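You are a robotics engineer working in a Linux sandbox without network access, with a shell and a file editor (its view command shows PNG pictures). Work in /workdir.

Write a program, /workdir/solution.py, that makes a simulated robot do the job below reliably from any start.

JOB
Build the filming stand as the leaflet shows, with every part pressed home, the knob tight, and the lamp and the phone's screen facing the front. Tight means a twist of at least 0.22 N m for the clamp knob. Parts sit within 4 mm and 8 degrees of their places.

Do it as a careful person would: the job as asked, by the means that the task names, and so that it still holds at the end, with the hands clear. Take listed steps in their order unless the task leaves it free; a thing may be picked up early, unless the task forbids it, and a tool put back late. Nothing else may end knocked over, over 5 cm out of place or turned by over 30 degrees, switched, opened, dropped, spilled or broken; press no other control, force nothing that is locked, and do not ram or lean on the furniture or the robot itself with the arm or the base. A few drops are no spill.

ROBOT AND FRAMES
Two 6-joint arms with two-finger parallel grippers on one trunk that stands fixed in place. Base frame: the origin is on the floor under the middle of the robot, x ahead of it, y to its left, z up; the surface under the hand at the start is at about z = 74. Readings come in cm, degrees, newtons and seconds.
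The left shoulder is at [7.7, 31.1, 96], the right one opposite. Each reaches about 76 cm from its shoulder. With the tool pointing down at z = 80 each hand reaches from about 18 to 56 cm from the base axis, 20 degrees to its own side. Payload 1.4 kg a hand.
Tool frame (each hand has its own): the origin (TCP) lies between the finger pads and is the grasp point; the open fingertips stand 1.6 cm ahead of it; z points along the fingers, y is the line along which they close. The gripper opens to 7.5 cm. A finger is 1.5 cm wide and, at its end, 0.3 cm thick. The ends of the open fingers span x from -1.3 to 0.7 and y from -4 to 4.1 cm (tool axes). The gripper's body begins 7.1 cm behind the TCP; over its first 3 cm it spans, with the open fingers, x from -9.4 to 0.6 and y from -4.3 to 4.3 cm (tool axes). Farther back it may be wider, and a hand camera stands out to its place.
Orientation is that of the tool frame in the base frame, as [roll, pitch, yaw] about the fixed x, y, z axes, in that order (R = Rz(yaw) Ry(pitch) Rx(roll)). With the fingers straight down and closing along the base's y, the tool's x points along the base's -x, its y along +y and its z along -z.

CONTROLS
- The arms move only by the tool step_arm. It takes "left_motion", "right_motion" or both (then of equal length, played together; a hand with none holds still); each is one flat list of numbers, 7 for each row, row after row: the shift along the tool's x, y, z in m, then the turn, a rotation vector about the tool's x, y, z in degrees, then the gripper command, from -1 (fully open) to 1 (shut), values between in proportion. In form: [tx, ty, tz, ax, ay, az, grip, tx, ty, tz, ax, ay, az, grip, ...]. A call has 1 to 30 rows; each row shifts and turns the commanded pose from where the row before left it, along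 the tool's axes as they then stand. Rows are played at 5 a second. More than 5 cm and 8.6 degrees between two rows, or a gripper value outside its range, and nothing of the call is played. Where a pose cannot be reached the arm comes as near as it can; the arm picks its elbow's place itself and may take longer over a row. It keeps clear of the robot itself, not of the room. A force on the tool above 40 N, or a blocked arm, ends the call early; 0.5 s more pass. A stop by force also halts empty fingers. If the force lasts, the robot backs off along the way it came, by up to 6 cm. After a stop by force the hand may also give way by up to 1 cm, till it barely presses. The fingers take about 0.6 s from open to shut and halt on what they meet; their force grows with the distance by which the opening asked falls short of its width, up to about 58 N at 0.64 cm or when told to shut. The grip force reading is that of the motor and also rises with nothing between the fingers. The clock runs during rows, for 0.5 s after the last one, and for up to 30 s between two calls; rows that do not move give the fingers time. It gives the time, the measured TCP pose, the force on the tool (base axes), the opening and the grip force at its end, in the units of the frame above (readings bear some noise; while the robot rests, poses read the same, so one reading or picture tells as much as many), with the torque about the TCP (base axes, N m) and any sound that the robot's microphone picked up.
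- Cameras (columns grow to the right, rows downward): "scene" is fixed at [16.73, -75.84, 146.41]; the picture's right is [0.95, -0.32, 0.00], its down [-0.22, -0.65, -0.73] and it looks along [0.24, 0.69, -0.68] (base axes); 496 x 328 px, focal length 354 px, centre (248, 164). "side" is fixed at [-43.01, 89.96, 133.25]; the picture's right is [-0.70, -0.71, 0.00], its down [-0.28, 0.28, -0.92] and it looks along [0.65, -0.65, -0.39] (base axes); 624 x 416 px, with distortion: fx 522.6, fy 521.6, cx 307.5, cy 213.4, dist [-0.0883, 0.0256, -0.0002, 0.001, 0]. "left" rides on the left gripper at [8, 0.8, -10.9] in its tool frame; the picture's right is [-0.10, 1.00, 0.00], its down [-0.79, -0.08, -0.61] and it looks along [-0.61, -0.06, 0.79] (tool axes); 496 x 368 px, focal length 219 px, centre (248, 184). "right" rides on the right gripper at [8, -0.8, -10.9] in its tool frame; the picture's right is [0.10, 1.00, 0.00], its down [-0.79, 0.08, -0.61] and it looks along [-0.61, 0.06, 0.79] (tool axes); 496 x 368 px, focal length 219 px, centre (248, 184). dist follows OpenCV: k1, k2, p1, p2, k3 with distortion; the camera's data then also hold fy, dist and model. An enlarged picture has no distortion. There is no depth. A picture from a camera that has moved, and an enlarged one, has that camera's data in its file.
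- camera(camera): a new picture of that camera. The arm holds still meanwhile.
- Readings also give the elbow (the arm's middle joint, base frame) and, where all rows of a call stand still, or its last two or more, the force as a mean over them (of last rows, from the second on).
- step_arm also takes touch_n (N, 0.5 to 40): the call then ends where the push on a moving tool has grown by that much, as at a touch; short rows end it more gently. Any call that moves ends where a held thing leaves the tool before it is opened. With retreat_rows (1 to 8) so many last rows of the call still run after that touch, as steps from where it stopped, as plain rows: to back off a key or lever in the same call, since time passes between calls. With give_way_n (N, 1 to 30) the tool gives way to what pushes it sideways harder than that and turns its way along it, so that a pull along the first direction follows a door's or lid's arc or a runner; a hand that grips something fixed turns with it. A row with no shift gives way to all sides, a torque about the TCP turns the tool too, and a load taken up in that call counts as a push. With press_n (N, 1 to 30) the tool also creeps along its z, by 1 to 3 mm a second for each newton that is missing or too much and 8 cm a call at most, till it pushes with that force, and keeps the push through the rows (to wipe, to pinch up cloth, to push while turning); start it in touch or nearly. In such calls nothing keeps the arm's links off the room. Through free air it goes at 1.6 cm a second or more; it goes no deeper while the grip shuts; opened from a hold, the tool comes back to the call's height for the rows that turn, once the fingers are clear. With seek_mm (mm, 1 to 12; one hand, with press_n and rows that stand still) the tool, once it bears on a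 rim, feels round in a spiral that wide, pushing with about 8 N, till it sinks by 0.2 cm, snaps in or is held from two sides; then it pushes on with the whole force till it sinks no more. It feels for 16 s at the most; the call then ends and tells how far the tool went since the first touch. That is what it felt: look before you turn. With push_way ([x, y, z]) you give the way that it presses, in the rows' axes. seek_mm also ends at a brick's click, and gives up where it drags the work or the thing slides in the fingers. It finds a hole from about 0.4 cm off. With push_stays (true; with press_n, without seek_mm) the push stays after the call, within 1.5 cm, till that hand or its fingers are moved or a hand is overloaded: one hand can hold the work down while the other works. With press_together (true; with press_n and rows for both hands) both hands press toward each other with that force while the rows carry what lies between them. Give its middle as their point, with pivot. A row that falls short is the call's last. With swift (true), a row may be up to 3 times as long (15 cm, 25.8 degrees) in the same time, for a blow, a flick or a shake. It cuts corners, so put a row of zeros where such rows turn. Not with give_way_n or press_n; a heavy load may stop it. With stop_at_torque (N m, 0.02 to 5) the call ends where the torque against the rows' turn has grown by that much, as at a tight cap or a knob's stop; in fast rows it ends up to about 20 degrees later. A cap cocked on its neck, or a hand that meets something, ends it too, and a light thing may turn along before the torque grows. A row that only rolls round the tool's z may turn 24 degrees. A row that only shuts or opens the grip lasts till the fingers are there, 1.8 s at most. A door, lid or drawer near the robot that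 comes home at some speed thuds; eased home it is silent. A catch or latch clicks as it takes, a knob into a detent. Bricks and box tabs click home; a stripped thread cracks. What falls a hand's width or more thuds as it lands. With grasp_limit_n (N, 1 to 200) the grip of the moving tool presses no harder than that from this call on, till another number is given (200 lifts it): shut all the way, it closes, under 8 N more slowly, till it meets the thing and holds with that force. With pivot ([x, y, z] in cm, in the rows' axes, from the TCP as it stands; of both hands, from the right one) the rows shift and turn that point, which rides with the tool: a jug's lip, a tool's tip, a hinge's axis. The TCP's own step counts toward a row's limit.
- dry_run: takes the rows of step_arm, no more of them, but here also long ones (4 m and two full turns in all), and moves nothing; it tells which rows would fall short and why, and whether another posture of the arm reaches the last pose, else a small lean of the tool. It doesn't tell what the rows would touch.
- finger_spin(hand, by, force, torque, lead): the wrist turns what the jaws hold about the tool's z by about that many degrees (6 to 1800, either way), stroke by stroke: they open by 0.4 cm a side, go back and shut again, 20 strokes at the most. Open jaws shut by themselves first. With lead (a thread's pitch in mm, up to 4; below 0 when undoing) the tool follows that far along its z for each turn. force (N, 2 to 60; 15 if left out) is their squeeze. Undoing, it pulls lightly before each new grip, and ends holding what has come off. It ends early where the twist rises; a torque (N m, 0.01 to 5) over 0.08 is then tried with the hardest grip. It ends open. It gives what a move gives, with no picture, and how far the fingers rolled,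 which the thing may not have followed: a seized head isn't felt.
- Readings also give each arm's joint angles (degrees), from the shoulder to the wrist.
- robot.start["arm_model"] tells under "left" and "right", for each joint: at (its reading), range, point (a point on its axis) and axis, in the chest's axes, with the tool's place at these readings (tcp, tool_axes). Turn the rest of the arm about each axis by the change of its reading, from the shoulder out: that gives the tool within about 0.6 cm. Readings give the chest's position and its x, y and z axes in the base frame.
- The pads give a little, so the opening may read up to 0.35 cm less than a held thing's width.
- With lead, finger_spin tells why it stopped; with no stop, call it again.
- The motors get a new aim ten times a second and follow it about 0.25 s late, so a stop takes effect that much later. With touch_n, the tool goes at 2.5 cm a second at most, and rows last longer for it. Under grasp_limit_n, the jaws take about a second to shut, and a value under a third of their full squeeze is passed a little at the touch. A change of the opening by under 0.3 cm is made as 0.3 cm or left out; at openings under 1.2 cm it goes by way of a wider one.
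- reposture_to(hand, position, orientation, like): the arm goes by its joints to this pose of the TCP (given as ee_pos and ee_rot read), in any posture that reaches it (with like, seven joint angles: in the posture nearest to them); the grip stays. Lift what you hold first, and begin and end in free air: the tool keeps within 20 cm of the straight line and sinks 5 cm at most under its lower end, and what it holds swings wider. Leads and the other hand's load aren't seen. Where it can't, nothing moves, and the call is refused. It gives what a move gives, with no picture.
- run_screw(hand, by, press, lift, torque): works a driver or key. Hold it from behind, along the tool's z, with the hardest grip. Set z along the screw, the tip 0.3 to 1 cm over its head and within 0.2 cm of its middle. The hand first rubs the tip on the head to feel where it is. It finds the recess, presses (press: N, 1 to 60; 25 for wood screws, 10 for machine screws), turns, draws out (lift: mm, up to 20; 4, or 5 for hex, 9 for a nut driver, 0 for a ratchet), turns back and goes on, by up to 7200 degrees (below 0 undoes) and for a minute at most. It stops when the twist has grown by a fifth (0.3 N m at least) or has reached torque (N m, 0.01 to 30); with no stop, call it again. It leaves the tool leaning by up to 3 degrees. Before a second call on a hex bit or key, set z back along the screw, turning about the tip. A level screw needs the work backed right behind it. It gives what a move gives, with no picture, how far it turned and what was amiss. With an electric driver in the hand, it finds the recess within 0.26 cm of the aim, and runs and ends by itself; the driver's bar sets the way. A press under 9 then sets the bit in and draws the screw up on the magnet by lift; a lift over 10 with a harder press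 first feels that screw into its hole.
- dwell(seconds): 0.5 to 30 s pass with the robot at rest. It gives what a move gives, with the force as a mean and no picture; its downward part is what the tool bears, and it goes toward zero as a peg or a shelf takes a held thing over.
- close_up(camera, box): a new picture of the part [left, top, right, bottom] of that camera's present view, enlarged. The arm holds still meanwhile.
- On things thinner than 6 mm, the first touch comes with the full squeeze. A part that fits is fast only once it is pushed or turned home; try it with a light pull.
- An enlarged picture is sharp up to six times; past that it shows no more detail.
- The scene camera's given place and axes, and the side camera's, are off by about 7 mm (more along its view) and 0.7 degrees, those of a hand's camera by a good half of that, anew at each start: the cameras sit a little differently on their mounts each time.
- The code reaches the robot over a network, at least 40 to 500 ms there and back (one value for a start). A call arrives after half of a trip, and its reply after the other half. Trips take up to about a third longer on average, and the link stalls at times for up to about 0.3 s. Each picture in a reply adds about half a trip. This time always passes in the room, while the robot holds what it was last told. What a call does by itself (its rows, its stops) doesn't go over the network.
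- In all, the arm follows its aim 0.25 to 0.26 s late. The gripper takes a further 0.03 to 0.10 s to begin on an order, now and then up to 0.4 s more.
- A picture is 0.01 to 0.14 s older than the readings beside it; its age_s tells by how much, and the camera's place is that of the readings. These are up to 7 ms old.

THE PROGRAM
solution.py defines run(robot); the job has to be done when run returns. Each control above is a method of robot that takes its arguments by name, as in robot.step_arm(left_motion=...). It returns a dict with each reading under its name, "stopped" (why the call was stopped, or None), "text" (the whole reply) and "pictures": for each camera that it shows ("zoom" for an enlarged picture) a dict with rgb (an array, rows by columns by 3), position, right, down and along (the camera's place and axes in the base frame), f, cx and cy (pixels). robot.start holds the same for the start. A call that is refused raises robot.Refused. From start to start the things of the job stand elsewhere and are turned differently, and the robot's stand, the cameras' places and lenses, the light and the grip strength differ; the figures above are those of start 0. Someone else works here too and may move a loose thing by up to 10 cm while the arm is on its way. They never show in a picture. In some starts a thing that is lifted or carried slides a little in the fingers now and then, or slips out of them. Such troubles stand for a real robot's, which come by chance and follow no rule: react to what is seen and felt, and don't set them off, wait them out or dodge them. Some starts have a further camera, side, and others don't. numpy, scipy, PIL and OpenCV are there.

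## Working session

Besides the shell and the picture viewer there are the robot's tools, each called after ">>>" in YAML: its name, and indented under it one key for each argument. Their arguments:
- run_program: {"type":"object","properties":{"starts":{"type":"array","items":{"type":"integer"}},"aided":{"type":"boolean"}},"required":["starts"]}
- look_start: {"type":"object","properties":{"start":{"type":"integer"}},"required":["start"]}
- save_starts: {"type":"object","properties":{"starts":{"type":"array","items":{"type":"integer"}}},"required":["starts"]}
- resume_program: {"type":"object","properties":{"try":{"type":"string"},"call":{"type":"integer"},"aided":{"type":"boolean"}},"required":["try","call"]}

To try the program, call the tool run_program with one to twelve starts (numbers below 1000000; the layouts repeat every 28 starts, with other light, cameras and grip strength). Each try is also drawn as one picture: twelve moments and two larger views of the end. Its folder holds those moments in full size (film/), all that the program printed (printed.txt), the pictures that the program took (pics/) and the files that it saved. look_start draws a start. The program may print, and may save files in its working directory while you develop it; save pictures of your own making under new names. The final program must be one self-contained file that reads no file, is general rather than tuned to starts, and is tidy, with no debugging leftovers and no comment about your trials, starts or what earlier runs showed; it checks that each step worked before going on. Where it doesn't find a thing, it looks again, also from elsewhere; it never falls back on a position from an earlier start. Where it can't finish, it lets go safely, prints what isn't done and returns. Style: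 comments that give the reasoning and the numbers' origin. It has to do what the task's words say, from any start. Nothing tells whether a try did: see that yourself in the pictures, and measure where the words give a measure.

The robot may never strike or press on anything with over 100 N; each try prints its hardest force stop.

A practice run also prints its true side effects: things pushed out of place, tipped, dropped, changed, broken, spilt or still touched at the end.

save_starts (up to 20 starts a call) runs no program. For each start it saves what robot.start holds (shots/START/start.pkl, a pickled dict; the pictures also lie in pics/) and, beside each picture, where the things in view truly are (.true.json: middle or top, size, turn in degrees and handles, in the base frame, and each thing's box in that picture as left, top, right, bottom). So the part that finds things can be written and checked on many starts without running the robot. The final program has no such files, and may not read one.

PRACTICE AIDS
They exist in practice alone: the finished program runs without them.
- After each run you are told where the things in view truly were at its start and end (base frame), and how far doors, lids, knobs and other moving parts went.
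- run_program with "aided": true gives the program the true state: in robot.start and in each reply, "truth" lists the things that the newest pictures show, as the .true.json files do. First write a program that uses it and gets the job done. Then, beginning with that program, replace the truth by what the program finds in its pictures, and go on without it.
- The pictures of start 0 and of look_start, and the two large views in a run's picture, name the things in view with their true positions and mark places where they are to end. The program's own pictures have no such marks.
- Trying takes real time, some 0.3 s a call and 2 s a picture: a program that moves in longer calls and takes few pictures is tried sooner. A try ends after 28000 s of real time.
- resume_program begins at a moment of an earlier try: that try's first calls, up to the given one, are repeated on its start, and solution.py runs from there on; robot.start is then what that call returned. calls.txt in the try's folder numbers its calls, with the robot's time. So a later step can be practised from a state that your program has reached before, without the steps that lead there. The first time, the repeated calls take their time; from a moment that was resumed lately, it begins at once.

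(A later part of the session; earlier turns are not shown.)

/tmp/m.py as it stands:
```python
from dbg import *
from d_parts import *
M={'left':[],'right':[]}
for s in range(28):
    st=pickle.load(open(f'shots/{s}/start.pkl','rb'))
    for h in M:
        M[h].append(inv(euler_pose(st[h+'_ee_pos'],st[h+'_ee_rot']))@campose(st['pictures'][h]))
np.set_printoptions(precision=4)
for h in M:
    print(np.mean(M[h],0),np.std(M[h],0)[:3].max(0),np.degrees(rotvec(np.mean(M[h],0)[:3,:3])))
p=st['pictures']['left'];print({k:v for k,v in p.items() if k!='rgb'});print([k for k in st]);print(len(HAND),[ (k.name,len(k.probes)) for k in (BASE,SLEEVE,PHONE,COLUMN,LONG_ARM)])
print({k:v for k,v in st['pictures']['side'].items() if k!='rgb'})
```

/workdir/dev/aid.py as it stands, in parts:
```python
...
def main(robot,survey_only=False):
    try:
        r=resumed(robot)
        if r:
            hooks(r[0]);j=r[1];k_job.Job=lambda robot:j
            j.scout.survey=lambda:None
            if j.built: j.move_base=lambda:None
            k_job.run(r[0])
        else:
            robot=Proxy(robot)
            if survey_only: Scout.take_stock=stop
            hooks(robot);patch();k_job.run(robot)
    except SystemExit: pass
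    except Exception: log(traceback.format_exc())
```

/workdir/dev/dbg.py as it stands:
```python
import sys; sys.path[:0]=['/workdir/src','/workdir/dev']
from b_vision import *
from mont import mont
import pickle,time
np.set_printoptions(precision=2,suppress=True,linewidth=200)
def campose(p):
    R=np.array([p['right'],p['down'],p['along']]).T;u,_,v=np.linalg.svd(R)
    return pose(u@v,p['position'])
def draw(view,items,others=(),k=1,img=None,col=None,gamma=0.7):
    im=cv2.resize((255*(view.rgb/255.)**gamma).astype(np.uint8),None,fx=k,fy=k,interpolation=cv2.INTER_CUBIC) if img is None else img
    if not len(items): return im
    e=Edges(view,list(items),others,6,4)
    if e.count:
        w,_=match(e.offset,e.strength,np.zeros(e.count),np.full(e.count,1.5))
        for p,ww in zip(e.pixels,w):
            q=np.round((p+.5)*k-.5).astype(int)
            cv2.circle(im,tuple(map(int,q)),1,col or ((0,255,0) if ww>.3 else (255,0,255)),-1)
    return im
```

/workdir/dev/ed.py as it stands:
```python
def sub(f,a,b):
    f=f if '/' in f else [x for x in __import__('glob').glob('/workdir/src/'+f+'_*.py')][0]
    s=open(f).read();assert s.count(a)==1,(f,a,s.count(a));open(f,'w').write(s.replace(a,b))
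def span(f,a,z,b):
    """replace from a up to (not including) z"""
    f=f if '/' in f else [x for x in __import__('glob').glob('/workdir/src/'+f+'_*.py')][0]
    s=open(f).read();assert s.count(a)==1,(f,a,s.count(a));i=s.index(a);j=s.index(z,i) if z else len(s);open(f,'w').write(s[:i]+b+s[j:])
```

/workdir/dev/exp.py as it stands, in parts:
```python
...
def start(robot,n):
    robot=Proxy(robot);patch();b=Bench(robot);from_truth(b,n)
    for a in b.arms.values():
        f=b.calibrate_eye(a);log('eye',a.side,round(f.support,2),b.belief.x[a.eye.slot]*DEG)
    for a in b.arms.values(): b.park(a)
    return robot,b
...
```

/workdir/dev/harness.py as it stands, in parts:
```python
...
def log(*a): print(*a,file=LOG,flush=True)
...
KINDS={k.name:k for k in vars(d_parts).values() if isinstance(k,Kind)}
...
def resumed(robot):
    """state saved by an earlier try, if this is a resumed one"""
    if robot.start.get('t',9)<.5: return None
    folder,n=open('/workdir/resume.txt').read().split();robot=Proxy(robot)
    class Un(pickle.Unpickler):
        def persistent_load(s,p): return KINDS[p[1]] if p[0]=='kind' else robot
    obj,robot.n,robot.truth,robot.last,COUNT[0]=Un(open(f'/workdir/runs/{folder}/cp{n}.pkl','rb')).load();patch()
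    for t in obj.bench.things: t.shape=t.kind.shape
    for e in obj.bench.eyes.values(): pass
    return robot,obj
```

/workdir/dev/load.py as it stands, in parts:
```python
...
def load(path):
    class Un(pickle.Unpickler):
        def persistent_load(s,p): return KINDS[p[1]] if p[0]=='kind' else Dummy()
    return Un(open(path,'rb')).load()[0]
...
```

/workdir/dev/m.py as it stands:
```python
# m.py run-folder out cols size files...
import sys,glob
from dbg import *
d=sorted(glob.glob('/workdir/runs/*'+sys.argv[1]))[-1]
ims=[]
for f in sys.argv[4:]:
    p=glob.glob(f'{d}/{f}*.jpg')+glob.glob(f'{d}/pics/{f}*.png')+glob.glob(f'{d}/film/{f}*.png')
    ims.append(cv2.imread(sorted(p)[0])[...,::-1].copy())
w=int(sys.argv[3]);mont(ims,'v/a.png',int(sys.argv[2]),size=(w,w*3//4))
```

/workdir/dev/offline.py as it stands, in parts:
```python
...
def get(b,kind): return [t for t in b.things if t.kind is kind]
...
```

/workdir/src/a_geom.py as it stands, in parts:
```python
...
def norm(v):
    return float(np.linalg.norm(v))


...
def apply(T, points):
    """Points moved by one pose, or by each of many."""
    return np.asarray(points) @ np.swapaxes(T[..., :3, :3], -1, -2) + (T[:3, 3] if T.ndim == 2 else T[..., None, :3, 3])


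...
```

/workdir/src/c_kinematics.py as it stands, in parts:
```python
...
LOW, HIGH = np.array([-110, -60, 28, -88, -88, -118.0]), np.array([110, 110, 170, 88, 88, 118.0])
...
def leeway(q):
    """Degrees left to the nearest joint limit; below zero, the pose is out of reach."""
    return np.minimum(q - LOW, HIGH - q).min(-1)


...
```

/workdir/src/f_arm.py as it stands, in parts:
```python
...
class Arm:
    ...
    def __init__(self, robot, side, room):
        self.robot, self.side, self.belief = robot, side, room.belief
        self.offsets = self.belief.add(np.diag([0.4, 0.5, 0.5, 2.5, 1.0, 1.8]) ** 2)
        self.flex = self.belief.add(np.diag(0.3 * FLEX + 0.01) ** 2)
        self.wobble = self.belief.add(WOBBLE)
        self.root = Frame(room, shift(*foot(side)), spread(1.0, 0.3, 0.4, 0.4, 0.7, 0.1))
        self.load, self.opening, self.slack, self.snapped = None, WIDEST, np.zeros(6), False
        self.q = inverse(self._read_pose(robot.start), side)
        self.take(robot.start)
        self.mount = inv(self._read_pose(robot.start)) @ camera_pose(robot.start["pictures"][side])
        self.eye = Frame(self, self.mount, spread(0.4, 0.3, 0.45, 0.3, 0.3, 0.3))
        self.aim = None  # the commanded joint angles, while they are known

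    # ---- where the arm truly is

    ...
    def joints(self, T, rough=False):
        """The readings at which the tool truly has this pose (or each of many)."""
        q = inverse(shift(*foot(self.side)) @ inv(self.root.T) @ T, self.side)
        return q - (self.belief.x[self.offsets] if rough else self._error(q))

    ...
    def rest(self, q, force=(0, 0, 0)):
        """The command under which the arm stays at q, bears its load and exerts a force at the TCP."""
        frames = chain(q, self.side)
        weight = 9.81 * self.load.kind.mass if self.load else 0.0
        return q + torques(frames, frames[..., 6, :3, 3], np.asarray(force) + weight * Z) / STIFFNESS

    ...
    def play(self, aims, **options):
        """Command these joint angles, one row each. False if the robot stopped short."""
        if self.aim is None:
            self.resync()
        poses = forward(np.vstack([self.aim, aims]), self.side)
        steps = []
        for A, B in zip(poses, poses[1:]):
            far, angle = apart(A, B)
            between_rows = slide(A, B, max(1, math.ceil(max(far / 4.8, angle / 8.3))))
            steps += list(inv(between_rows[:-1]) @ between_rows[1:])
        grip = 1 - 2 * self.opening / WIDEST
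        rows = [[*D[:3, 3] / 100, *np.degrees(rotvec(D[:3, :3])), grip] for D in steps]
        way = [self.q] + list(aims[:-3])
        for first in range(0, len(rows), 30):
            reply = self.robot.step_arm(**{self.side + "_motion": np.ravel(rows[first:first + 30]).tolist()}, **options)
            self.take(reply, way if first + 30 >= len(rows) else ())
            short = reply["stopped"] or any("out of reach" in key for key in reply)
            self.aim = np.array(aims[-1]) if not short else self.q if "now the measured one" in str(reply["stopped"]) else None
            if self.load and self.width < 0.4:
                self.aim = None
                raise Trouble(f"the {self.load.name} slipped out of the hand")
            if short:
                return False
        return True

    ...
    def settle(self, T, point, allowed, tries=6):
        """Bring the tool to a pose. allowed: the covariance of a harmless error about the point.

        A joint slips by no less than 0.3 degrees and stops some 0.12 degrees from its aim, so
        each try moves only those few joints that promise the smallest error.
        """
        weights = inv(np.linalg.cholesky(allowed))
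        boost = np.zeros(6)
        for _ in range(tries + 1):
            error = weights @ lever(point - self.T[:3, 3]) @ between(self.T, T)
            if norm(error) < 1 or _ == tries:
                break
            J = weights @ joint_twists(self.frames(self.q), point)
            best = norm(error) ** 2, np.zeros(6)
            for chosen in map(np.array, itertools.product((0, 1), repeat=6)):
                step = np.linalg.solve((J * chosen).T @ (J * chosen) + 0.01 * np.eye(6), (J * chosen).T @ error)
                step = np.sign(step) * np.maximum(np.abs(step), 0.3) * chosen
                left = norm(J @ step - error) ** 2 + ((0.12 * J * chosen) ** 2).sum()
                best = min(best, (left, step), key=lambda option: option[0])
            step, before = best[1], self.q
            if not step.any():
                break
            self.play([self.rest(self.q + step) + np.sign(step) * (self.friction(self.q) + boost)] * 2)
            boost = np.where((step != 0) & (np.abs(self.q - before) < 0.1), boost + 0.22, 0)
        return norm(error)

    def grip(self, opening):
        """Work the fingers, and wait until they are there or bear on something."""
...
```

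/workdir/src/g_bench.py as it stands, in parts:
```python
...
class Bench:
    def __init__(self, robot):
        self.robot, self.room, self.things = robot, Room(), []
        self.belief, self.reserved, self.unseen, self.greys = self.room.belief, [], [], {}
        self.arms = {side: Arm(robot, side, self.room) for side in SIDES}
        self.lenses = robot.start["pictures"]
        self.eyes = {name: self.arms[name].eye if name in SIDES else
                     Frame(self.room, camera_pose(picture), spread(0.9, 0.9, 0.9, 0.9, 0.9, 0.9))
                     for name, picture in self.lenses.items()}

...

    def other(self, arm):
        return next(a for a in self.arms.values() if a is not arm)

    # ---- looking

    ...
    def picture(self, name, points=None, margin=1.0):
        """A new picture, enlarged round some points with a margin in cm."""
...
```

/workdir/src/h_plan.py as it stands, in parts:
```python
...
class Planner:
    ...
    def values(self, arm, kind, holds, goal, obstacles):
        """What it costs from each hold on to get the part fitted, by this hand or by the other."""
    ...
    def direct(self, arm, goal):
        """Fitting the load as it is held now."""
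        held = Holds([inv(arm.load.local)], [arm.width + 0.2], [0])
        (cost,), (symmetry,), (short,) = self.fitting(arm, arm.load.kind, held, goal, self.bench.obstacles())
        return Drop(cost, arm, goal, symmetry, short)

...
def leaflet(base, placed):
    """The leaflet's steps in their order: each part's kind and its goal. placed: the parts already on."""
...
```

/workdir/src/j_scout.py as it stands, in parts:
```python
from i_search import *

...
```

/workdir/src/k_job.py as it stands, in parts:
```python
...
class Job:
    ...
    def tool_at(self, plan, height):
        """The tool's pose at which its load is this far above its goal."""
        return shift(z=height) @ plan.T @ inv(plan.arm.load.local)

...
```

```bash
cd /workdir && d=runs/044_start75; grep -n "^  \[[0-9]* t=.*step_arm\|reposture\|REFUSED" $d/log.txt | head -12 | cut -c1-420; sed -n '63,90p' $d/log.txt | grep -v "^  o[0-9]" | cut -c1-200; grep -c reposture $d/calls.txt; grep -n reposture $d/calls.txt | head
```

```text
82:  [136 t=326.4] step_arm {} stopped: stopped in row 30 (right hand): the arm was blocked; the commanded pose is now the measured one {'stopped in row 30 (right hand)': 'the arm was blocked; the commanded pose is now the measured one'}
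  adopt sleeve 0.30 clear [38.9  7.6 75.6] tilt 9 1 views
[109 t=260 cpu=68] GRASP sleeve left cost 0.9 slant 1  at [38.9  7.6 75.6] grip [ 0.   -0.12  1.89]
  settle 2 calls: [ 0.6  -0.18  0.05 -0.33 -0.66  0.25] -> [0.02 0.02 0.13 0.01 0.61 0.2 ]
  settle 1 calls: [ 0.25 -0.13  0.01 -0.2  -0.04  0.17] -> [ 0.05 -0.01  0.08  0.11  0.49  0.18]
  width 3.12 want 3.2 off [-0.05  0.01 -0.08 -0.11 -0.48 -0.18]
  in hand [-0.03 -0.   -0.   -0.56  7.59 -0.06]
[119 t=276 cpu=70] PUT [46.62 40.58 74.05]
  settle 0 calls: [ 0.08 -0.11 -0.16  0.11  0.09  0.18] -> [ 0.08 -0.11 -0.16  0.11  0.09  0.18]
[126 t=288 cpu=70] GRASP base right cost 0.8 slant 0  at [28.7 -8.5 76.4] grip [-0.   2.5  3.1]
  settle 0 calls: [ 0.06  0.07 -0.05 -0.   -0.32  0.34] -> [ 0.06  0.07 -0.05 -0.   -0.32  0.34]
  settle 0 calls: [ 0.08  0.07 -0.02 -0.09 -0.32  0.28] -> [ 0.08  0.07 -0.02 -0.09 -0.32  0.28]
  width 3.8 want 3.8 off [-0.03 -0.06  0.02  0.11  0.15 -0.28]
  [136 t=326.4] step_arm {} stopped: stopped in row 30 (right hand): the arm was blocked; the commanded pose is now the measured one {'stopped in row 30 (right hand)': 'the arm was blocked; the comman
  [139 t=330 cpu=70] dragged off [-0.46  0.93  0.    0.    0.    2.51]
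  adopt base 0.37 clear [33.6  8.5 76.4] tilt 0 1 views
[141 t=333 cpu=72] GRASP base left cost 0.7 slant 0  at [33.6  8.5 76.4] grip [-0.   2.5  3.1]
  settle 6 calls: [-0.17 -0.45 -0.06  0.16  0.06 -0.25] -> [ 0.23 -0.51  0.16  0.21  0.11  0.54]
  settle 6 calls: [-0.06 -0.27 -0.1   0.35  0.27  0.22] -> [-0.19 -0.55  0.11  0.88  0.5   0.13]
  width 3.8 want 3.8 off [ 0.19  0.61 -0.16 -0.87 -0.49 -0.16]
2
2:2 1.0 s reposture_to
6:6 9.5 s reposture_to
```

```bash
cd /workdir && ./l2 76 "STEP clamp" | head -22; grep -n "^  \[[0-9]* t=.*step_arm\|REFUSED" runs/044_start76/log.txt | head -8 | cut -c1-200; ./l2 76 "STEP phone" | head -30
```

```text
runs/044_start76
[434 t=731 cpu=86] STEP clamp knob 
 adopt clamp knob .33 clear [36.9 -32.6 75.7] tilt 0 1 views
[437 t=743 cpu=87] GRASP clamp knob right cost 3.7 slant 30 at [36.9 -32.6 75.7] grip [-.3 .17 1.81]
 width 3.5 want 3.6 off [-.01 .47 .02 .67 -1.06 .44]
 in hand [-.21 -.04 .18 1.01 .46 -.62]
 direct 2.0
[459 t=776 cpu=88] FIT right cost 2.0 slant 31 short .0
 tap[484] aim [.01 .] hover [-.16 .04] land [-.14 .06] h -.38 rot [-.3 -.5 -.]
 tap[489] aim [.02 -.01] hover [-.7 .6] land [-.88 .37] h -.04 rot [.2 .8 .4]
 tap[494] aim [.07 .06] hover [-.44 .63] land [-.56 .48] h -.05 rot [.5 -.1 .7]
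 tap[499] aim [.08 .07] hover [-.57 .5] land [-.75 .37] h -.09 rot [.5 .6 .8]
 tap[504] aim [.1 .06] hover [-.62 .52] land [-.7 .39] h -.12 rot [. .5 .7]
 tap[509] aim [.08 .06] hover [-.09 .23] land [-.46 .21] h -.05 rot [-.1 -.3 .2]
 tap[514] aim [.15 .03] hover [-.41 .41] land [-.55 .26] h -.12 rot [-.1 .3 .5]
 tap[519] aim [.12 .05] hover [-.53 .58] land [-.72 .34] h -.13 rot [.2 .5 .7]
 tap[541] aim [.03 .07] hover [-.43 .33] land [-.49 .26] h .02 rot [.2 -.1 .4]
 tap[545] aim [-.01 .03] hover [-.41 .53] land [-.59 .61] h -.09 rot [.9 -.1 .7]
 tap[550] aim [.01 -.03] hover [-.59 .39] land [-.67 .35] h -.06 rot [.3 .1 .7]
 tap[555] aim [-.01 -.01] hover [-.83 .49] land [-.89 .32] h -.11 rot [.1 .6 .8]
 tap[560] aim [-.03 .03] hover [-.89 .4] land [-.82 .37] h -.13 rot [.1 .4 .7]
 tap[565] aim [-.07 .] hover [-.35 .16] land [-.54 .22] h -.11 rot [-. -.3 .2]
155:  [205 t=410.5] step_arm {} stopped: None {'heard': 'snap'}
217:  [267 t=498.1] step_arm {} stopped: stopped in row 20 (left hand): the held thing left the tool; the commanded pose is now the measured one {'stopped in row 20 (left hand)': 'the held thing left 
1141:  [977 t=1568.4] step_arm {'stop_at_torque': 0.42} stopped: stopped in row 10 (left hand): the torque grew by the amount asked; the commanded pose is now the measured one {'stopped in row 10 (lef
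1153:  [984 t=1577.8] step_arm {'stop_at_torque': 0.42} stopped: stopped in row 5 (left hand): the torque grew by the amount asked; the commanded pose is now the measured one {'stopped in row 5 (left 
1164:  [988 t=1581.2] step_arm {} stopped: None {'left hand out of reach, approached as far as the arm can': 'row 1 (row 1: joint 6 at its end (1 is at the shoulder); short by 0.4 cm and 1.0 degrees)'
1267:  [1071 t=1709.3] step_arm {} stopped: None {'heard': 'snap'}
1268:  [1072 t=1710.4] step_arm {} stopped: None {'heard': 'pop'}
1371:  [1145 t=1827.5] step_arm {} stopped: None {'heard': 'snap'}
runs/044_start76
[1217 t=1939 cpu=123] STEP phone 
 notfound phone .08
 adopt phone .20 clear [53.9 -31.1 78.7] tilt 1 2 views
 adopt phone .20 clear [53.9 -31.1 78.8] tilt 0 3 views
[1224 t=1961 cpu=125] GRASP phone right cost 2.1 slant 25 at [53.9 -31.1 78.8] grip [.3 . 6.03]
 width .84 want .9 off [.04 .58 .03 .01 -.71 .63]
 in hand [.22 .07 -.25 -1.32 2.56 .09]
 direct 1.3
[1242 t=1988 cpu=125] FIT right cost 1.3 slant 29 short .0
 tap[1267] aim [.01 -.] hover [-.65 .29] land [-.59 .4] h -.12 rot [.7 -.1 .5]
 tap[1272] aim [-. -.03] hover [-.71 .36] land [-.59 .39] h .10 rot [.8 -.4 .9]
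 tap[1274] aim [-.03 -.02] hover [-.06 .03] land [-.27 -.01] h -.11 rot [-.1 -1. -.2]
 tap[1279] aim [.07 -.01] hover [-.02 .01] land [-.24 -.02] h -.10 rot [-.2 -.9 .4]
 tap[1284] aim [.13 .01] hover [-.53 .31] land [-.22 .2] h .07 rot [.6 -.4 .4]
 tap[1288] aim [-.01 .03] hover [-.46 .35] land [-.51 .48] h -.09 rot [.9 .1 .]
 tap[1293] aim [.04 -.03] hover [-.7 .23] land [-.54 .36] h .06 rot [.8 -.2 .8]
 tap[1297] aim [-. -.05] hover [-.25 -.15] land [-.47 .43] h -.06 rot [.9 -.6 .6]
 tap[1317] aim [.02 -.2] hover [-.01 -.17] land [-.12 -.27] h -.03 rot [-.1 -1. .3]
 tap[1322] aim [.02 -.04] hover [-.17 -.] land [-.36 .16] h .00 rot [.3 -.5 .2]
 tap[1326] aim [.07 -.05] hover [-.59 .31] land [-.51 .26] h -.05 rot [.6 -.1 .7]
 tap[1331] aim [-.01 .] hover [-.14 -.01] land [-.34 .08] h .04 rot [.1 -.7 .2]
 tap[1335] aim [.06 -.01] hover [-.53 .31] land [-.59 .36] h -.06 rot [.5 -.2 .6]
 tap[1340] aim [.05 -.01] hover [-.62 .32] land [-.37 .21] h .04 rot [.5 -.2 .5]
 tap[1344] aim [-.05 .04] hover [-.73 .4] land [-.71 .36] h -.08 rot [.4 -.2 .9]
 tap[1349] aim [-.03 .04] hover [-.09 .18] land [-.19 .2] h -.99 rot [-.6 -1. .3]
 [1350 t=2119 cpu=129] sink off [-.13 .32 .15 .35 -.53 .19] h .15
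 [1354 t=2122 cpu=130] left high -.01 true [29.7, 13.0, 93.9] yaw -90.0 tilt 0 est-true [1. -.28 -.05]
[1354 t=2122 cpu=130] STEP windscreen 
 adopt windscreen .19 clear [64.6 -21. 76.3] tilt 89 1 views
```

```bash
cd /workdir && ./l2 76 "STEP cradle" | head -24;  ./l2 68 "STEP cradle" | head -24; grep -n "heard" runs/044_start68/log.txt | cut -c1-120; grep -n "CRADLE\b" -B1 -A8 src/d_parts.py | head -60
```

```text
runs/044_start76
[990 t=1584 cpu=107] STEP cradle 
 adopt cradle .44 clear [65. -38.5 75.5] tilt 90 1 views
[993 t=1595 cpu=108] GRASP cradle right cost 7.2 slant 36 at [65. -38.5 75.5] grip [-2.2 -.57 2.4]
 width 1.93 want 2.0 off [-.25 .06 -.26 -1.83 -1.11 -.68]
 in hand [-.31 -.02 -.23 -.59 1.24 .49]
 direct inf
[1015 t=1632 cpu=109] GRASP cradle left cost 6.2 slant 59 at [37.5 -20.5 89.] grip [2.56 -. 3.3]
 width 1.75 want 1.8 off [.03 .04 .02 -.38 -.14 .12]
 in hand [.02 .05 -.1 -1.29 1.53 .05]
 direct 1.0
[1033 t=1668 cpu=110] FIT left cost 1.0 slant 10 short .0
 tap[1051] aim [.01 .] hover [-.05 .07] land [.04 .07] h -.67 rot [.2 -.2 .1]
 [1055 t=1690 cpu=112] sink off [.03 .09 .46 .41 -.21 -.44] h .46
 [1059 t=1693 cpu=112] left high .03 true [29.7, 12.9, 90.3] yaw 90.0 tilt 0 est-true [1.09 -.35 -.31]
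[1059 t=1693 cpu=112] GRASP cradle left cost 1.6 slant 13 at [30.8 12.5 90.] grip [-.18 . 3.28]
 width 1.75 want 1.8 off [-.07 .01 -.07 -.52 .33 -.22]
 [1071 t=1709.3] step_arm {} stopped: None {'heard': 'snap'}
 [1072 t=1710.4] step_arm {} stopped: None {'heard': 'pop'}
 [1073 t=1711 cpu=112] push snap True lever .7
 [1077 t=1714 cpu=113] left high .05 true [29.8, 12.9, 90.3] yaw 90.0 tilt 0 est-true [1. -.3 -.29]
[1077 t=1714 cpu=113] STEP lamp 
 adopt lamp .35 clear [45.2 -61.9 75.1] tilt 90 1 views
[1081 t=1729 cpu=114] GRASP lamp right cost 5.6 slant 0 at [45.2 -61.9 75.1] grip [. .7 4.3]
runs/044_start68
[612 t=1332 cpu=131] STEP cradle 
 adopt cradle .42 clear [48. -15.6 77.1] tilt 4 1 views
[615 t=1344 cpu=132] GRASP cradle right cost 3.6 slant 11 at [48. -15.6 77.1] grip [-2.62 . 3.29]
 width 1.73 want 1.8 off [-.09 . -.02 -.76 -.18 .63]
 in hand [-.02 -.02 -.04 .47 -.05 -.01]
 direct .8
[634 t=1378 cpu=133] FIT right cost .8 slant 13 short .0
 tap[662] aim [.02 .] hover [-.24 -.15] land [-.28 .01] h .07 rot [.2 -.9 .3]
 tap[666] aim [.04 -.05] hover [-.51 .16] land [-.6 .19] h .01 rot [.8 -.1 .8]
 tap[670] aim [.06 -.03] hover [-.2 .] land [-.28 .02] h -.06 rot [.3 -.6 .4]
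 tap[675] aim [.06 -.01] hover [-.42 .01] land [-.49 .09] h .03 rot [.2 -.7 .5]
 tap[679] aim [.06 -.03] hover [-.09 -.16] land [-.05 .1] h -.84 rot [-.1 -1. .2]
 [683 t=1444 cpu=135] sink off [-.12 .1 .24 .49 -.18 -.02] h .24
 [690 t=1454 cpu=135] push snap False lever .8
 [694 t=1456 cpu=135] left high .08 true [32.9, 13.0, 90.3] yaw 87.0 tilt 0 est-true [-.38 -.08 -.23]
[694 t=1456 cpu=136] GRASP cradle left cost 1.4 slant 13 at [32.5 12.9 90.1] grip [.18 . 3.28]
 width 1.73 want 1.8 off [-.06 -.19 -.02 .77 .11 2.42]
 [721 t=1509 cpu=136] push snap False lever .7
 [725 t=1512 cpu=136] left high .05 true [32.9, 13.0, 90.3] yaw 90.0 tilt 0 est-true [-.4 -.12 -.26]
[725 t=1512 cpu=136] STEP lamp 
 adopt lamp .25 [47.8 -32. 78.8] tilt 0 1 views
 adopt lamp .36 clear [47.8 -31.9 78.9] tilt 0 2 views
[731 t=1533 cpu=138] GRASP lamp right cost 1.1 slant 5 at [47.8 -31.9 78.9] grip [.06 . 5.3]
146:  [197 t=486.7] step_arm {} stopped: None {'heard': 'snap'}
936:  [776 t=1600.8] step_arm {} stopped: None {'heard': 'snap'}
1047:  [863 t=1747.3] step_arm {} stopped: None {'heard': 'snap'}
81-            lathe([(1.87, 0), (1.87, 2.0)], "black", sides=12), turns=24, rests=[-Z, X, Z], steady=2, grips=all_round(1.2, 3.6))
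82:CRADLE = Kind("cradle", PEG + box(15.6, 1.78, 1.4, 1.73, "light") + walls((15.6, 1.78), (15.0, 1.01), 1.73, 3.39, "light"),
83-              PEG + box(15.6, 1.8, 1.4, 3.4, "light"), turns=2, rests=[Y, Z], mass=0.05,
84-              grips=[((x, 0, 2.6), Y, 1.8, (x / 4) ** 2) for x in (0, -2.5, 2.5, -5, 5, -6.8, 6.8)]
85-              + [((x, 0, 2.4), Z, 2.0, (x / 4) ** 2) for x in (-2.6, 2.6, -3.8, 3.8, -5.5, 5.5)])
86-LAMP = Kind("lamp", PEG + box(2.18, 2.18, 1.4, 2.0, "black", radius=0.08) + box(6.4, 1.94, 2.0, 6.6, "black", radius=0.3)
87-            + box(5.8, 0.04, 2.28, 6.29, "led", (0, -0.99)),
88-            PEG + box(2.2, 2.2, 1.4, 2.0, "black") + box(6.4, 2.0, 2.0, 6.6, "black"),
89-            rests=[(0, 1, 0.02), (0, -1, 0.02), X, -X, Z], steady=2, mass=0.08,
90-            grips=[((0, 0, 4.6), Y, 2.0, 0), ((0, 0, 5.5), Y, 2.0, 0.2), ((0, 0, 4.3), X, 6.4, 0.6), ((0, 0, 5.2), X, 6.4, 0.7),
```

```bash
cd /workdir && grep -c "'pop'" runs/*/log.txt | grep -v ":0"; for d in runs/042_start7* runs/044_start{68,76} runs/03[0-9]*; do grep -H "heard\|push snap\|STEP \(cradle\|lamp\|micro\|wind\|column\)" $d/log.txt 2>/dev/null | sed 's/.*STEP \(....\).*/|\1/; s/.*\[\([0-9]*\) t=.*heard.: .\([a-z, ]*\).*/\2@\1/; s/.*\[\([0-9]*\) t.*push snap \(.\).*lever \(.*\)/P\2\3@\1/' | tr '\n' ' '; echo " <$d"; done | grep "|"; sed -n '1066,1076p' runs/044_start76/calls.txt
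```

```text
runs/044_start76/log.txt:1
|colu snap@245 PT3.0@247 |crad snap@713 PT0.8@715 PF0.8@746 |lamp snap@852 PT0.6@854 |micr snap@936 PT1.4@938 PF1.0@1020 |wind |wind |wind snap@1264 PT4.0@1266  <runs/042_start70
|colu snap@231 PT4.7@233 |crad PF1.2@770 snap@784 PT0.2@786 |lamp snap@870 PT1.5@872 |micr snap@948 PT4.0@950 PF0.2@1170 |wind |wind snap@1512 PT4.5@1514 PF0.3@1550 PF0.4@1583  <runs/042_start74
|colu snap@197 PT3.1@199 |crad PF0.8@690 PF0.7@721 |lamp snap@776 PT2.6@778 |micr snap@863 PT4.8@865  <runs/044_start68
|colu snap@205 PT2.8@207 |crad snap@1071 pop@1072 PT0.7@1073 |lamp snap@1145 PT1.2@1147 |micr snap@1211 PT1.9@1213 |wind snap@1428 PT1.3@1430  <runs/044_start76
|colu snap@121 PT3.5@123  <runs/030_start12
|colu snap@180 PT4.2@182 PF0.3@551 |crad snap@603 PT0.6@605 |lamp snap@682 PT2.5@684 |micr snap@739 PT3.0@741 PF2.3@790 PF1.3@813 |wind  <runs/030_start18
|wind  <runs/036_start18
|wind  <runs/037_start18
|wind PF4.0@876  <runs/038_start18
|wind  <runs/039_start18
1066 1702.9 s step_arm
1067 1704.2 s step_arm
1068 1705.6 s step_arm
1069 1706.8 s step_arm
1070 1708.1 s step_arm
1071 1709.3 s step_arm
1072 1710.4 s step_arm
1073 1711.3 s step_arm
1074 1712.7 s step_arm
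1075 1714.3 s step_arm
1076 1714.5 s close_up
```

```bash
cd /workdir && ./py - <<'E'
from ed import *
sub('f',"""        self.aim = None  # the commanded joint angles, while they are known
""","""        self.aim = None  # the commanded joint angles, while they are known
        self.twin = None  # the other arm
""")
sub('f',"""            if self.load and self.width < 0.4:
""","""            if reply["stopped"]:
                # A stop resets the commands of both arms.
                self.twin.aim = None
            if self.load and self.width < 0.4:
""")
sub('f',"""        return norm(error)

    def grip""","""        if norm(error) > 4:
            # So large a miss tells that the command is not what it is thought to be.
            self.aim = None
        return norm(error)

    def grip""")
sub('g',"""        self.lenses = robot.start["pictures"]
""","""        self.arms["left"].twin, self.arms["right"].twin = self.arms["right"], self.arms["left"]
        self.lenses = robot.start["pictures"]
""")
sub('g',"""    def other(self, arm):
        return next(a for a in self.arms.values() if a is not arm)

""","")
import re
for f in ('g_bench','h_plan','j_scout','k_job','i_search'):
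    p=f'/workdir/src/{f}.py';s=open(p).read()
    s=re.sub(r'(?:self\.)?(?:bench\.)?other\((arm|giver)\)',r'\1.twin',s);open(p,'w').write(s)
sub('dev/harness.py',"    for e in obj.bench.eyes.values(): pass\n","    A=obj.bench.arms;A['left'].twin,A['right'].twin=A['right'],A['left']\n    for a in A.values(): a.aim=None\n")
E
grep -n "other(" src/*.py dev/{aid,harness,offline,load}.py; grep -n "twin" src/*.py | wc -l
cat > dev/x3.py <<'E'
# push experiment
from aid import *
def vpush(j,arm,most=32):
    R=j.robot
    def show(tag):
        r=arm.reply;j.bench.picture('scene',apply(j.base.T,[(-10,-10,0),(10,10,22)]))
        T={t['name']:t for t in R.truth}
        log('  PUSH',tag,'F',r[arm.side+'_ft_force'],'T',r[arm.side+'_ft_torque'],'z',r[arm.side+'_ee_pos'],r.get('heard') or '',*[f"{k[:7]} {T[k]['centre']} {T[k]['tilt']} {T[k]['yaw']}" for k in ('phone cradle','medium stand arm','square column') if k in T])
    show('0')
    for force in (8,14,20,26,32,37):
        if arm.snapped or not arm.play([arm.rest(arm.q,-(force-step)*Z) for step in (3,0,0)]): break
        show(force)
    for share in (.5,.2):
        arm.play([arm.rest(arm.q,-share*(force-6)*Z)]);show(share)
    arm.play([arm.rest(arm.q)]);show('free')
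def go(robot):
    Job.push=vpush;f=Job.fit_part
    def fp(j,k,*a):
        if k is not CRADLE: raise SystemExit
        return f(j,k,*a)
    Job.fit_part=fp;main(robot)
E
cat > solution.py <<'E'
import sys; sys.path[:0]=['/workdir/dev','/workdir/src']
import x3
def run(robot): x3.go(robot)
E
echo "044_start68 612" > resume.txt; ls runs/044_start68/cp*
```

```text
18
runs/044_start68/cp115.pkl
runs/044_start68/cp152.pkl
runs/044_start68/cp203.pkl
runs/044_start68/cp236.pkl
runs/044_start68/cp277.pkl
runs/044_start68/cp311.pkl
runs/044_start68/cp359.pkl
runs/044_start68/cp394.pkl
runs/044_start68/cp40.pkl
runs/044_start68/cp434.pkl
runs/044_start68/cp612.pkl
runs/044_start68/cp725.pkl
runs/044_start68/cp782.pkl
runs/044_start68/cp79.pkl
runs/044_start68/cp869.pkl
runs/044_start68/cp901.pkl
runs/044_start68/cp902.pkl
runs/044_start68/cp903.pkl
runs/044_start68/cp904.pkl
runs/044_start68/cp905.pkl
```

>>> resume_program:
  try: "044_start68"
  call: 612
  aided: true

```text
start 68: the program ran to its end; ended at 1351 s after 11 calls; force stops 0; side effects: none; picture: runs/045_start68/film.png
truly, at the start (base frame, cm): stand base middle [52.1, 2.2, 76.3], turned -87.0 degrees; spacer sleeve middle [32.8, 18.2, 75.5], turned -154.0 degrees; short stand arm middle [55.4, 25.4, 75.6], turned 114.0 degrees; spacer sleeve middle [42.2, 43.1, 75.5], turned 119.0 degrees; long stand arm middle [46.9, 31.4, 75.6], turned -87.0 degrees; spacer sleeve middle [25.8, 24.6, 75.5], turned -62.0 degrees; medium stand arm middle [27.2, -2.9, 75.6], turned 23.0 degrees; phone middle [48.4, -12.1, 78.6], turned -177.0 degrees; shutter remote middle [32.4, -35.9, 75.4], turned 6.0 degrees; square column middle [31.4, -23.1, 75.9], turned 8.0 degrees; clamp knob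 middle [31.4, -13.9, 75.6], turned 3.0 degrees; microphone middle [34.9, -42.1, 75.1], turned 101.0 degrees; foam windscreen middle [27.5, -31.5, 76.1], turned 10.0 degrees; video lamp middle [48.3, -32.1, 78.7], turned -87.0 degrees; phone cradle middle [48.5, -15.9, 77.1], turned 3.0 degrees; phone block middle [48.5, -14.1, 75.7], turned -87.0 degrees
truly, at the end (base frame, cm): stand base middle [38.4, 12.7, 76.3], turned -91.0 degrees; spacer sleeve middle [40.9, 12.7, 79.3], turned -91.0 degrees; short stand arm middle [41.0, 16.1, 81.2], turned -91.0 degrees; spacer sleeve middle [40.9, 12.7, 86.9], turned 88.0 degrees; long stand arm middle [40.8, 7.1, 85.0], turned -92.0 degrees; spacer sleeve middle [41.0, 12.6, 83.1], turned 89.0 degrees; medium stand arm middle [37.2, 12.8, 88.8], turned -93.0 degrees; phone middle [48.3, -12.0, 78.6], turned -177.0 degrees; shutter remote middle [35.0, 5.8, 76.7], turned 89.0 degrees; square column middle [40.9, 12.6, 83.6], turned 89.0 degrees; clamp knob middle [40.9, 12.6, 90.8], turned 0.0 degrees; microphone middle [34.9, -42.1, 75.1], turned 101.0 degrees; foam windscreen middle [27.5, -31.5, 76.1], turned -65.0 degrees; video lamp middle [48.2, -32.1, 78.7], turned -87.0 degrees; phone cradle middle [48.5, -15.8, 77.1], turned 3.0 degrees
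Trying again: Can't pickle <class 'k_job.Job'>: it's not the same object as k_job.Job.
Trying again: Can't pickle <class 'k_job.Job'>: it's not the same object as k_job.Job.
Trying again: Can't pickle <class 'k_job.Job'>: it's not the same object as k_job.Job.
Trying again: Can't pickle <class 'k_job.Job'>: it's not the same object as k_job.Job.
Trying again: Can't pickle <class 'k_job.Job'>: it's not the same object as k_job.Job.
Trying again: Can't pickle <class 'k_job.Job'>: it's not the same object as k_job.Job.
Giving up: six tries have failed. Not done: cradle, lamp, microphone, phone, windscreen
```

```bash
cd /workdir && ./py - <<'E'
from ed import *
sub('dev/aid.py',"k_job.Job=lambda robot:j\n","k_job.Job=lambda robot:(setattr(k_job,'Job',Job),j)[1]\n")
E
```

```text
(no output)
```

>>> resume_program:
  try: "044_start68"
  call: 612
  aided: true

```text
start 68: the program ran to its end; ended at 1417 s after 56 calls; force stops 0; side effects: none; picture: runs/046_start68/film.png
truly, at the start (base frame, cm): stand base middle [52.1, 2.2, 76.3], turned -87.0 degrees; spacer sleeve middle [32.8, 18.2, 75.5], turned -154.0 degrees; short stand arm middle [55.4, 25.4, 75.6], turned 114.0 degrees; spacer sleeve middle [42.2, 43.1, 75.5], turned 119.0 degrees; long stand arm middle [46.9, 31.4, 75.6], turned -87.0 degrees; spacer sleeve middle [25.8, 24.6, 75.5], turned -62.0 degrees; medium stand arm middle [27.2, -2.9, 75.6], turned 23.0 degrees; phone middle [48.4, -12.1, 78.6], turned -177.0 degrees; shutter remote middle [32.4, -35.9, 75.4], turned 6.0 degrees; square column middle [31.4, -23.1, 75.9], turned 8.0 degrees; clamp knob middle [31.4, -13.9, 75.6], turned 3.0 degrees; microphone middle [34.9, -42.1, 75.1], turned 101.0 degrees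; foam windscreen middle [27.5, -31.5, 76.1], turned 10.0 degrees; video lamp middle [48.3, -32.1, 78.7], turned -87.0 degrees; phone cradle middle [48.5, -15.9, 77.1], turned 3.0 degrees; phone block middle [48.5, -14.1, 75.7], turned -87.0 degrees
truly, at the end (base frame, cm): stand base middle [38.4, 12.7, 76.3], turned -91.0 degrees; spacer sleeve middle [40.9, 12.7, 79.3], turned -91.0 degrees; short stand arm middle [41.0, 16.1, 81.2], turned -91.0 degrees; spacer sleeve middle [40.9, 12.7, 86.9], turned 88.0 degrees; long stand arm middle [40.7, 7.1, 85.0], turned -92.0 degrees; spacer sleeve middle [40.9, 12.6, 83.1], turned 89.0 degrees; medium stand arm middle [37.2, 12.8, 88.8], turned -92.0 degrees; phone middle [48.3, -12.0, 78.6], turned -177.0 degrees; shutter remote middle [35.0, 5.8, 76.7], turned 89.0 degrees; square column middle [40.9, 12.6, 83.6], turned 89.0 degrees; clamp knob middle [40.9, 12.6, 90.8], turned 0.0 degrees; microphone middle [34.9, -42.1, 75.1], turned 101.0 degrees; foam windscreen middle [27.5, -31.6, 76.1], turned -65.0 degrees; video lamp middle [48.2, -32.1, 78.7], turned -87.0 degrees; phone cradle middle [32.9, 13.0, 90.1], turned 88.0 degrees; work board middle [41.6, 3.7, 74.3], turned -87.0 degrees
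```

```bash
cd /workdir && ./l2 68 "STEP cradle" | head -50
```

```text
runs/046_start68
[612 t=1332 cpu=1] STEP cradle 
 adopt cradle .41 clear [48.1 -15.6 77.1] tilt 4 1 views
[617 t=1346 cpu=2] GRASP cradle right cost 3.5 slant 11 at [48.1 -15.6 77.1] grip [-2.62 . 3.29]
 width 1.73 want 1.8 off [. -.02 .09 .02 -.03 -.02]
 in hand [.08 -.01 .01 .61 -.11 -.32]
 direct .9
[627 t=1368 cpu=3] FIT right cost .9 slant 13 short .0
 tap[645] aim [.01 .01] hover [-.03 -.] land [-. .05] h -.73 rot [-.2 -.1 -.]
 [651 t=1399 cpu=5] sink off [-.06 .06 .31 .28 -.19 -.01] h .31
 PUSH 0 F [-2.0, -1.4, 8.4] T [-.22, .18, -.03] z [31.78, 12.0, 92.6] phone c [32.9, 12.9, 90.5] 4 88.0 medium [37.2, 12.8, 88.8] 0 -93.0 square [40.9, 12.6, 83.6] 0 89.0
 PUSH 8 F [-3.6, -5.8, 4.7] T [-.09, .13, .01] z [31.7, 12.01, 92.62] phone c [32.9, 12.9, 90.5] 4 88.0 medium [37.2, 12.8, 88.8] 0 -93.0 square [40.9, 12.6, 83.6] 0 89.0
 PUSH 14 F [.5, .8, 10.9] T [-.19, .3, -.02] z [31.58, 12.04, 92.33] phone c [32.9, 12.9, 90.3] 4 88.0 medium [37.2, 12.8, 88.8] 0 -92.0 square [40.9, 12.6, 83.6] 0 89.0
 [657 t=1405.6] step_arm {} stopped: None {'heard': 'snap'}
 PUSH 20 F [-1.5, -3.2, 16.9] T [-.52, .35, -.01] z [31.45, 12.01, 92.09] snap phone c [32.9, 12.9, 90.2] 3 88.0 medium [37.2, 12.8, 88.8] 0 -92.0 square [40.9, 12.6, 83.6] 0 89.0
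 PUSH .5 F [.3, .1, 10.5] T [-.5, .3, .01] z [31.57, 12.08, 92.29] phone c [32.9, 12.9, 90.2] 3 88.0 medium [37.2, 12.8, 88.8] 0 -92.0 square [40.9, 12.6, 83.6] 0 89.0
 PUSH .2 F [3.9, 4.6, 8.1] T [-.43, .31, .05] z [31.7, 12.08, 92.46] phone c [32.9, 12.9, 90.2] 3 88.0 medium [37.2, 12.8, 88.8] 0 -92.0 square [40.9, 12.6, 83.6] 0 89.0
 PUSH free F [-2.2, -2.9, -.2] T [-.34, .32, .03] z [31.74, 12.04, 92.56] phone c [32.9, 12.9, 90.2] 3 88.0 medium [37.2, 12.8, 88.8] 0 -92.0 square [40.9, 12.6, 83.6] 0 89.0
 [664 t=1411 cpu=5] push snap True lever .7
 [668 t=1415 cpu=5] left high .05 true [32.9, 13.0, 90.1] yaw 88.0 tilt 0 est-true [-.39 -.12 -.07]
[668 t=1415 cpu=5] STEP lamp 
```

```bash
cd /workdir && cat > dev/cp.py <<'E'
# load a checkpoint offline: j=cp('044_start68',901)
from aid import *
import harness
def cp(folder,n):
    class Un(pickle.Unpickler):
        def persistent_load(s,p): return harness.KINDS[p[1]] if p[0]=='kind' else None
    j=Un(open(f'/workdir/runs/{folder}/cp{n}.pkl','rb')).load()[0]
    for t in j.bench.things: t.shape=t.kind.shape
    A=j.bench.arms;A['left'].twin,A['right'].twin=A['right'],A['left']
    return j
def goal_of(j,step): 
    return next(g for i,(k,g) in enumerate(k_job.leaflet(j.base,j.placed)) if i==step)
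E
cat > /tmp/a.py <<'E'
from cp import *
j=cp('044_start68',901);arm=j.bench.arms['right'];g=goal_of(j,12);d=j.planner.direct(arm,g)
print(arm.q,d.cost,LOW,HIGH)
for h in (0,1,2,2.85,3.4,3.85,4.5):
    T=j.tool_at(d,h);print(h,arm.joints(T),leeway(arm.joints(T)),leeway(arm.joints(T,True)))
E
./py /tmp/a.py; sed -n 1,88p src/c_kinematics.py | grep -n "def inverse" -A32
```

```text
[ 57.98  42.7   41.33  69.49 -12.92 -27.74] 1.6242708130118784 [-110.  -60.   28.  -88.  -88. -118.] [110. 110. 170.  88.  88. 118.]
0 [ 57.37  42.96  47.5   65.55 -12.41 -28.47] 19.50194617263662 19.6266082671344
1 [ 57.35  43.95  43.43  68.63 -12.41 -28.49] 15.430662037781453 15.553237226772126
2 [ 57.33  45.34  38.59  72.09 -12.42 -28.51] 10.590549893485687 10.710307191702036
2.85 [ 57.31  47.03  33.47  75.53 -12.43 -28.53] 5.474309632363699 5.590775307404172
3.4 [ 57.3   48.57  29.25  78.21 -12.43 -28.54] 1.2526415902151342 1.366205063650355
3.85 [ 57.29  50.4   24.65  80.98 -12.43 -28.55] -3.3509577535436037 -3.2407013964048055
4.5 [ 57.28  55.44  13.11  87.49 -12.44 -28.57] -14.886438942106022 -14.785082297755881
39:def inverse(T, side):
40-    """Joint angles for one tool pose or many (elbow up); a pose too far off gives a straight elbow."""
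41-    wrist = T[..., :3, 3] - T[..., :3, 0] * TOOL[0] - T[..., :3, 2] * TOOL[1] - foot(side)
42-    q1 = np.arctan2(wrist[..., 1], wrist[..., 0])
43-    c, s = np.cos(q1)[..., None], np.sin(q1)[..., None]
44-    radial, sideways = c * T[..., 0, :3] + s * T[..., 1, :3], c * T[..., 1, :3] - s * T[..., 0, :3]
45-    pitch = np.arctan2(radial[..., 2], T[..., 2, 2]) % (2 * math.pi)
46-    r = np.hypot(wrist[..., 0], wrist[..., 1]) - SHOULDER - WRIST * np.sin(pitch)
47-    z = wrist[..., 2] - WRIST * np.cos(pitch)
48-    fore = math.hypot(*FOREARM)
49-    bend = np.arccos(np.clip((r * r + z * z - UPPER_ARM ** 2 - fore ** 2) / (2 * UPPER_ARM * fore), -1, 1))
50-    q2 = np.arctan2(r, z) - np.arctan2(fore * np.sin(bend), UPPER_ARM + fore * np.cos(bend))
51-    q3 = bend - math.atan2(*FOREARM)
52-    q5, q6 = -np.arcsin(np.clip(sideways[..., 2], -1, 1)), np.arctan2(sideways[..., 0], sideways[..., 1])
53-    return np.degrees(np.stack([q1, q2, q3, pitch - q2 - q3, q5, q6], -1))
54-
55-
56-def leeway(q):
57-    """Degrees left to the nearest joint limit; below zero, the pose is out of reach."""
58-    return np.minimum(q - LOW, HIGH - q).min(-1)
59-
60-
61-def joint_axes(frames):
62-    return np.stack([frames[..., j, :3, axis] for j, axis in enumerate(AXES)], -2)
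63-
64-
65-def joint_twists(frames, point):
66-    """Columns: the twist about the point that one degree of each joint gives."""
67-    axes = joint_axes(frames)
68-    return np.c_[cross(axes, point - frames[:6, :3, 3]), axes].T * math.pi / 180
69-
70-
71-def torques(frames, point, force):
```

```bash
cd /workdir && ./l2 77 "STEP column" "settle\|cands\|CHECK\|^    " 170 | head -24; ./l2 77 "STEP base" "settle\|cands\|CHECK\|^    " 170 | grep -B6 -A3 "sleeve is not"
```

```text
runs/044_start77
[255 t=573 cpu=83] STEP column 
 o66 [260] column sup .50 n 329 d [-.17 .05 .11 -.06 -.26 -.06] true [68.2, .7, 75.8] yaw 20.0 tilt 97 est-true [.69 .12 -.07]
 adopt column .20 clear [68.9 .8 75.8] tilt 97 1 views
 o67 [265] column sup .59 n 217 d [-.03 .1 .03 .52 1.29 -.15] true [68.2, .7, 75.8] yaw 20.0 tilt 97 est-true [.67 .18 .01]
 adopt column .28 clear [68.9 .9 75.8] tilt 97 2 views
[265 t=614 cpu=86] GRASP column right cost 14.1 slant 42 skew at [68.9 .9 75.8] grip [-.47 .54 1.17]
 o68 [267] column sup .00 n 0 d [. . . . . .] true [68.2, .7, 75.8] yaw 20.0 tilt 97 est-true [.67 .18 -.01]
[267 t=621 cpu=86] SAYS Trying again: the column is not where it was.
[270 t=626 cpu=86] STEP column 
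 o69 [272] column sup .59 n 217 d [-.03 .05 .01 .41 .62 -.] true [68.2, .7, 75.8] yaw 20.0 tilt 97 est-true [.66 .2 .]
 adopt column .21 clear [68.8 .9 75.8] tilt 97 1 views
 o70 [277] column sup .50 n 330 d [-.01 -.09 -.05 -.44 -.9 -.04] true [68.2, .7, 75.8] yaw 20.0 tilt 97 est-true [.66 .17 -.01]
 adopt column .27 clear [68.9 .9 75.8] tilt 97 2 views
[277 t=650 cpu=89] GRASP column right cost 14.7 slant 44 skew at [68.9 .9 75.8] grip [-.88 .33 .48]
 o71 [282] column sup .00 n 0 d [. . . . . .] true [68.2, .7, 75.8] yaw 20.0 tilt 97 est-true [.67 .17 -.]
[282 t=673 cpu=89] SAYS Trying again: the column is not where it was.
[285 t=677 cpu=89] STEP column afresh
 o72 [287] column sup .50 n 204 d [.11 -.05 .09 .6 .87 -.22] true [68.2, .7, 75.8] yaw 20.0 tilt 97 est-true [.68 .16 .01]
 adopt column .21 clear [68.9 .9 75.8] tilt 97 1 views
 o73 [292] column sup .50 n 221 d [-.04 -.07 -.04 -.51 -1.12 .07] true [68.2, .7, 75.8] yaw 20.0 tilt 97 est-true [.66 .15 .01]
 adopt column .26 clear [68.9 .8 75.8] tilt 97 2 views
[292 t=701 cpu=91] SAYS Trying again: no way to take the column.
[293 t=705 cpu=91] STEP column 
 o32 [85] medium arm sup .76 n 264 d [.01 . -.02 -.12 .14 -.14] true [39.1, 33.8, 77.3] yaw 117.0 tilt 1 est-true [.76 .29 .2]
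 o33 [90] medium arm sup .77 n 333 d [-.1 -.01 .19 .2 -.1 .03] true [38.9, 33.8, 75.6] yaw 117.0 tilt 0 est-true [.66 .26 -.03]
 o34 [92] sleeve sup .82 n 124 d [-.15 .05 .41 .51 .04 .06] true [38.8, 5.4, 75.5] yaw 88.0 tilt 0 est-true [.59 .07 .03]
 adopt sleeve .43 clear [39.4 5.5 75.6] tilt 3 1 views
[92 t=261 cpu=67] GRASP sleeve left cost .9 slant 2 at [39.4 5.5 75.6] grip [.06 . 1.9]
 o35 [94] sleeve sup .02 n 343 d [.11 . .03 -.03 -.02 .03] true [38.2, -2.3, 75.5] yaw 81.0 tilt 0 est-true [1.18 7.78 .08]
[94 t=268 cpu=67] SAYS Trying again: the sleeve is not where it was.
[97 t=273 cpu=67] STEP base
 o36 [99] sleeve sup .00 n 120 d [-.03 . -.01 . .01 -.01] true [38.2, -2.3, 75.5] yaw 81.0 tilt 0 est-true [1.18 7.78 .08]
 adopt sleeve .22 clear [38.7 -2.3 75.6] tilt 1 1 views
```

```bash
cd /workdir && ./py dev/m.py 044_start77 3 420 o067.jpg o068.jpg o071.jpg
```

```text
Traceback (most recent call last):
  File "/workdir/dev/m.py", line 8, in <module>
    ims.append(cv2.imread(sorted(p)[0])[...,::-1].copy())
                          ~~~~~~~~~^^^
IndexError: list index out of range
```

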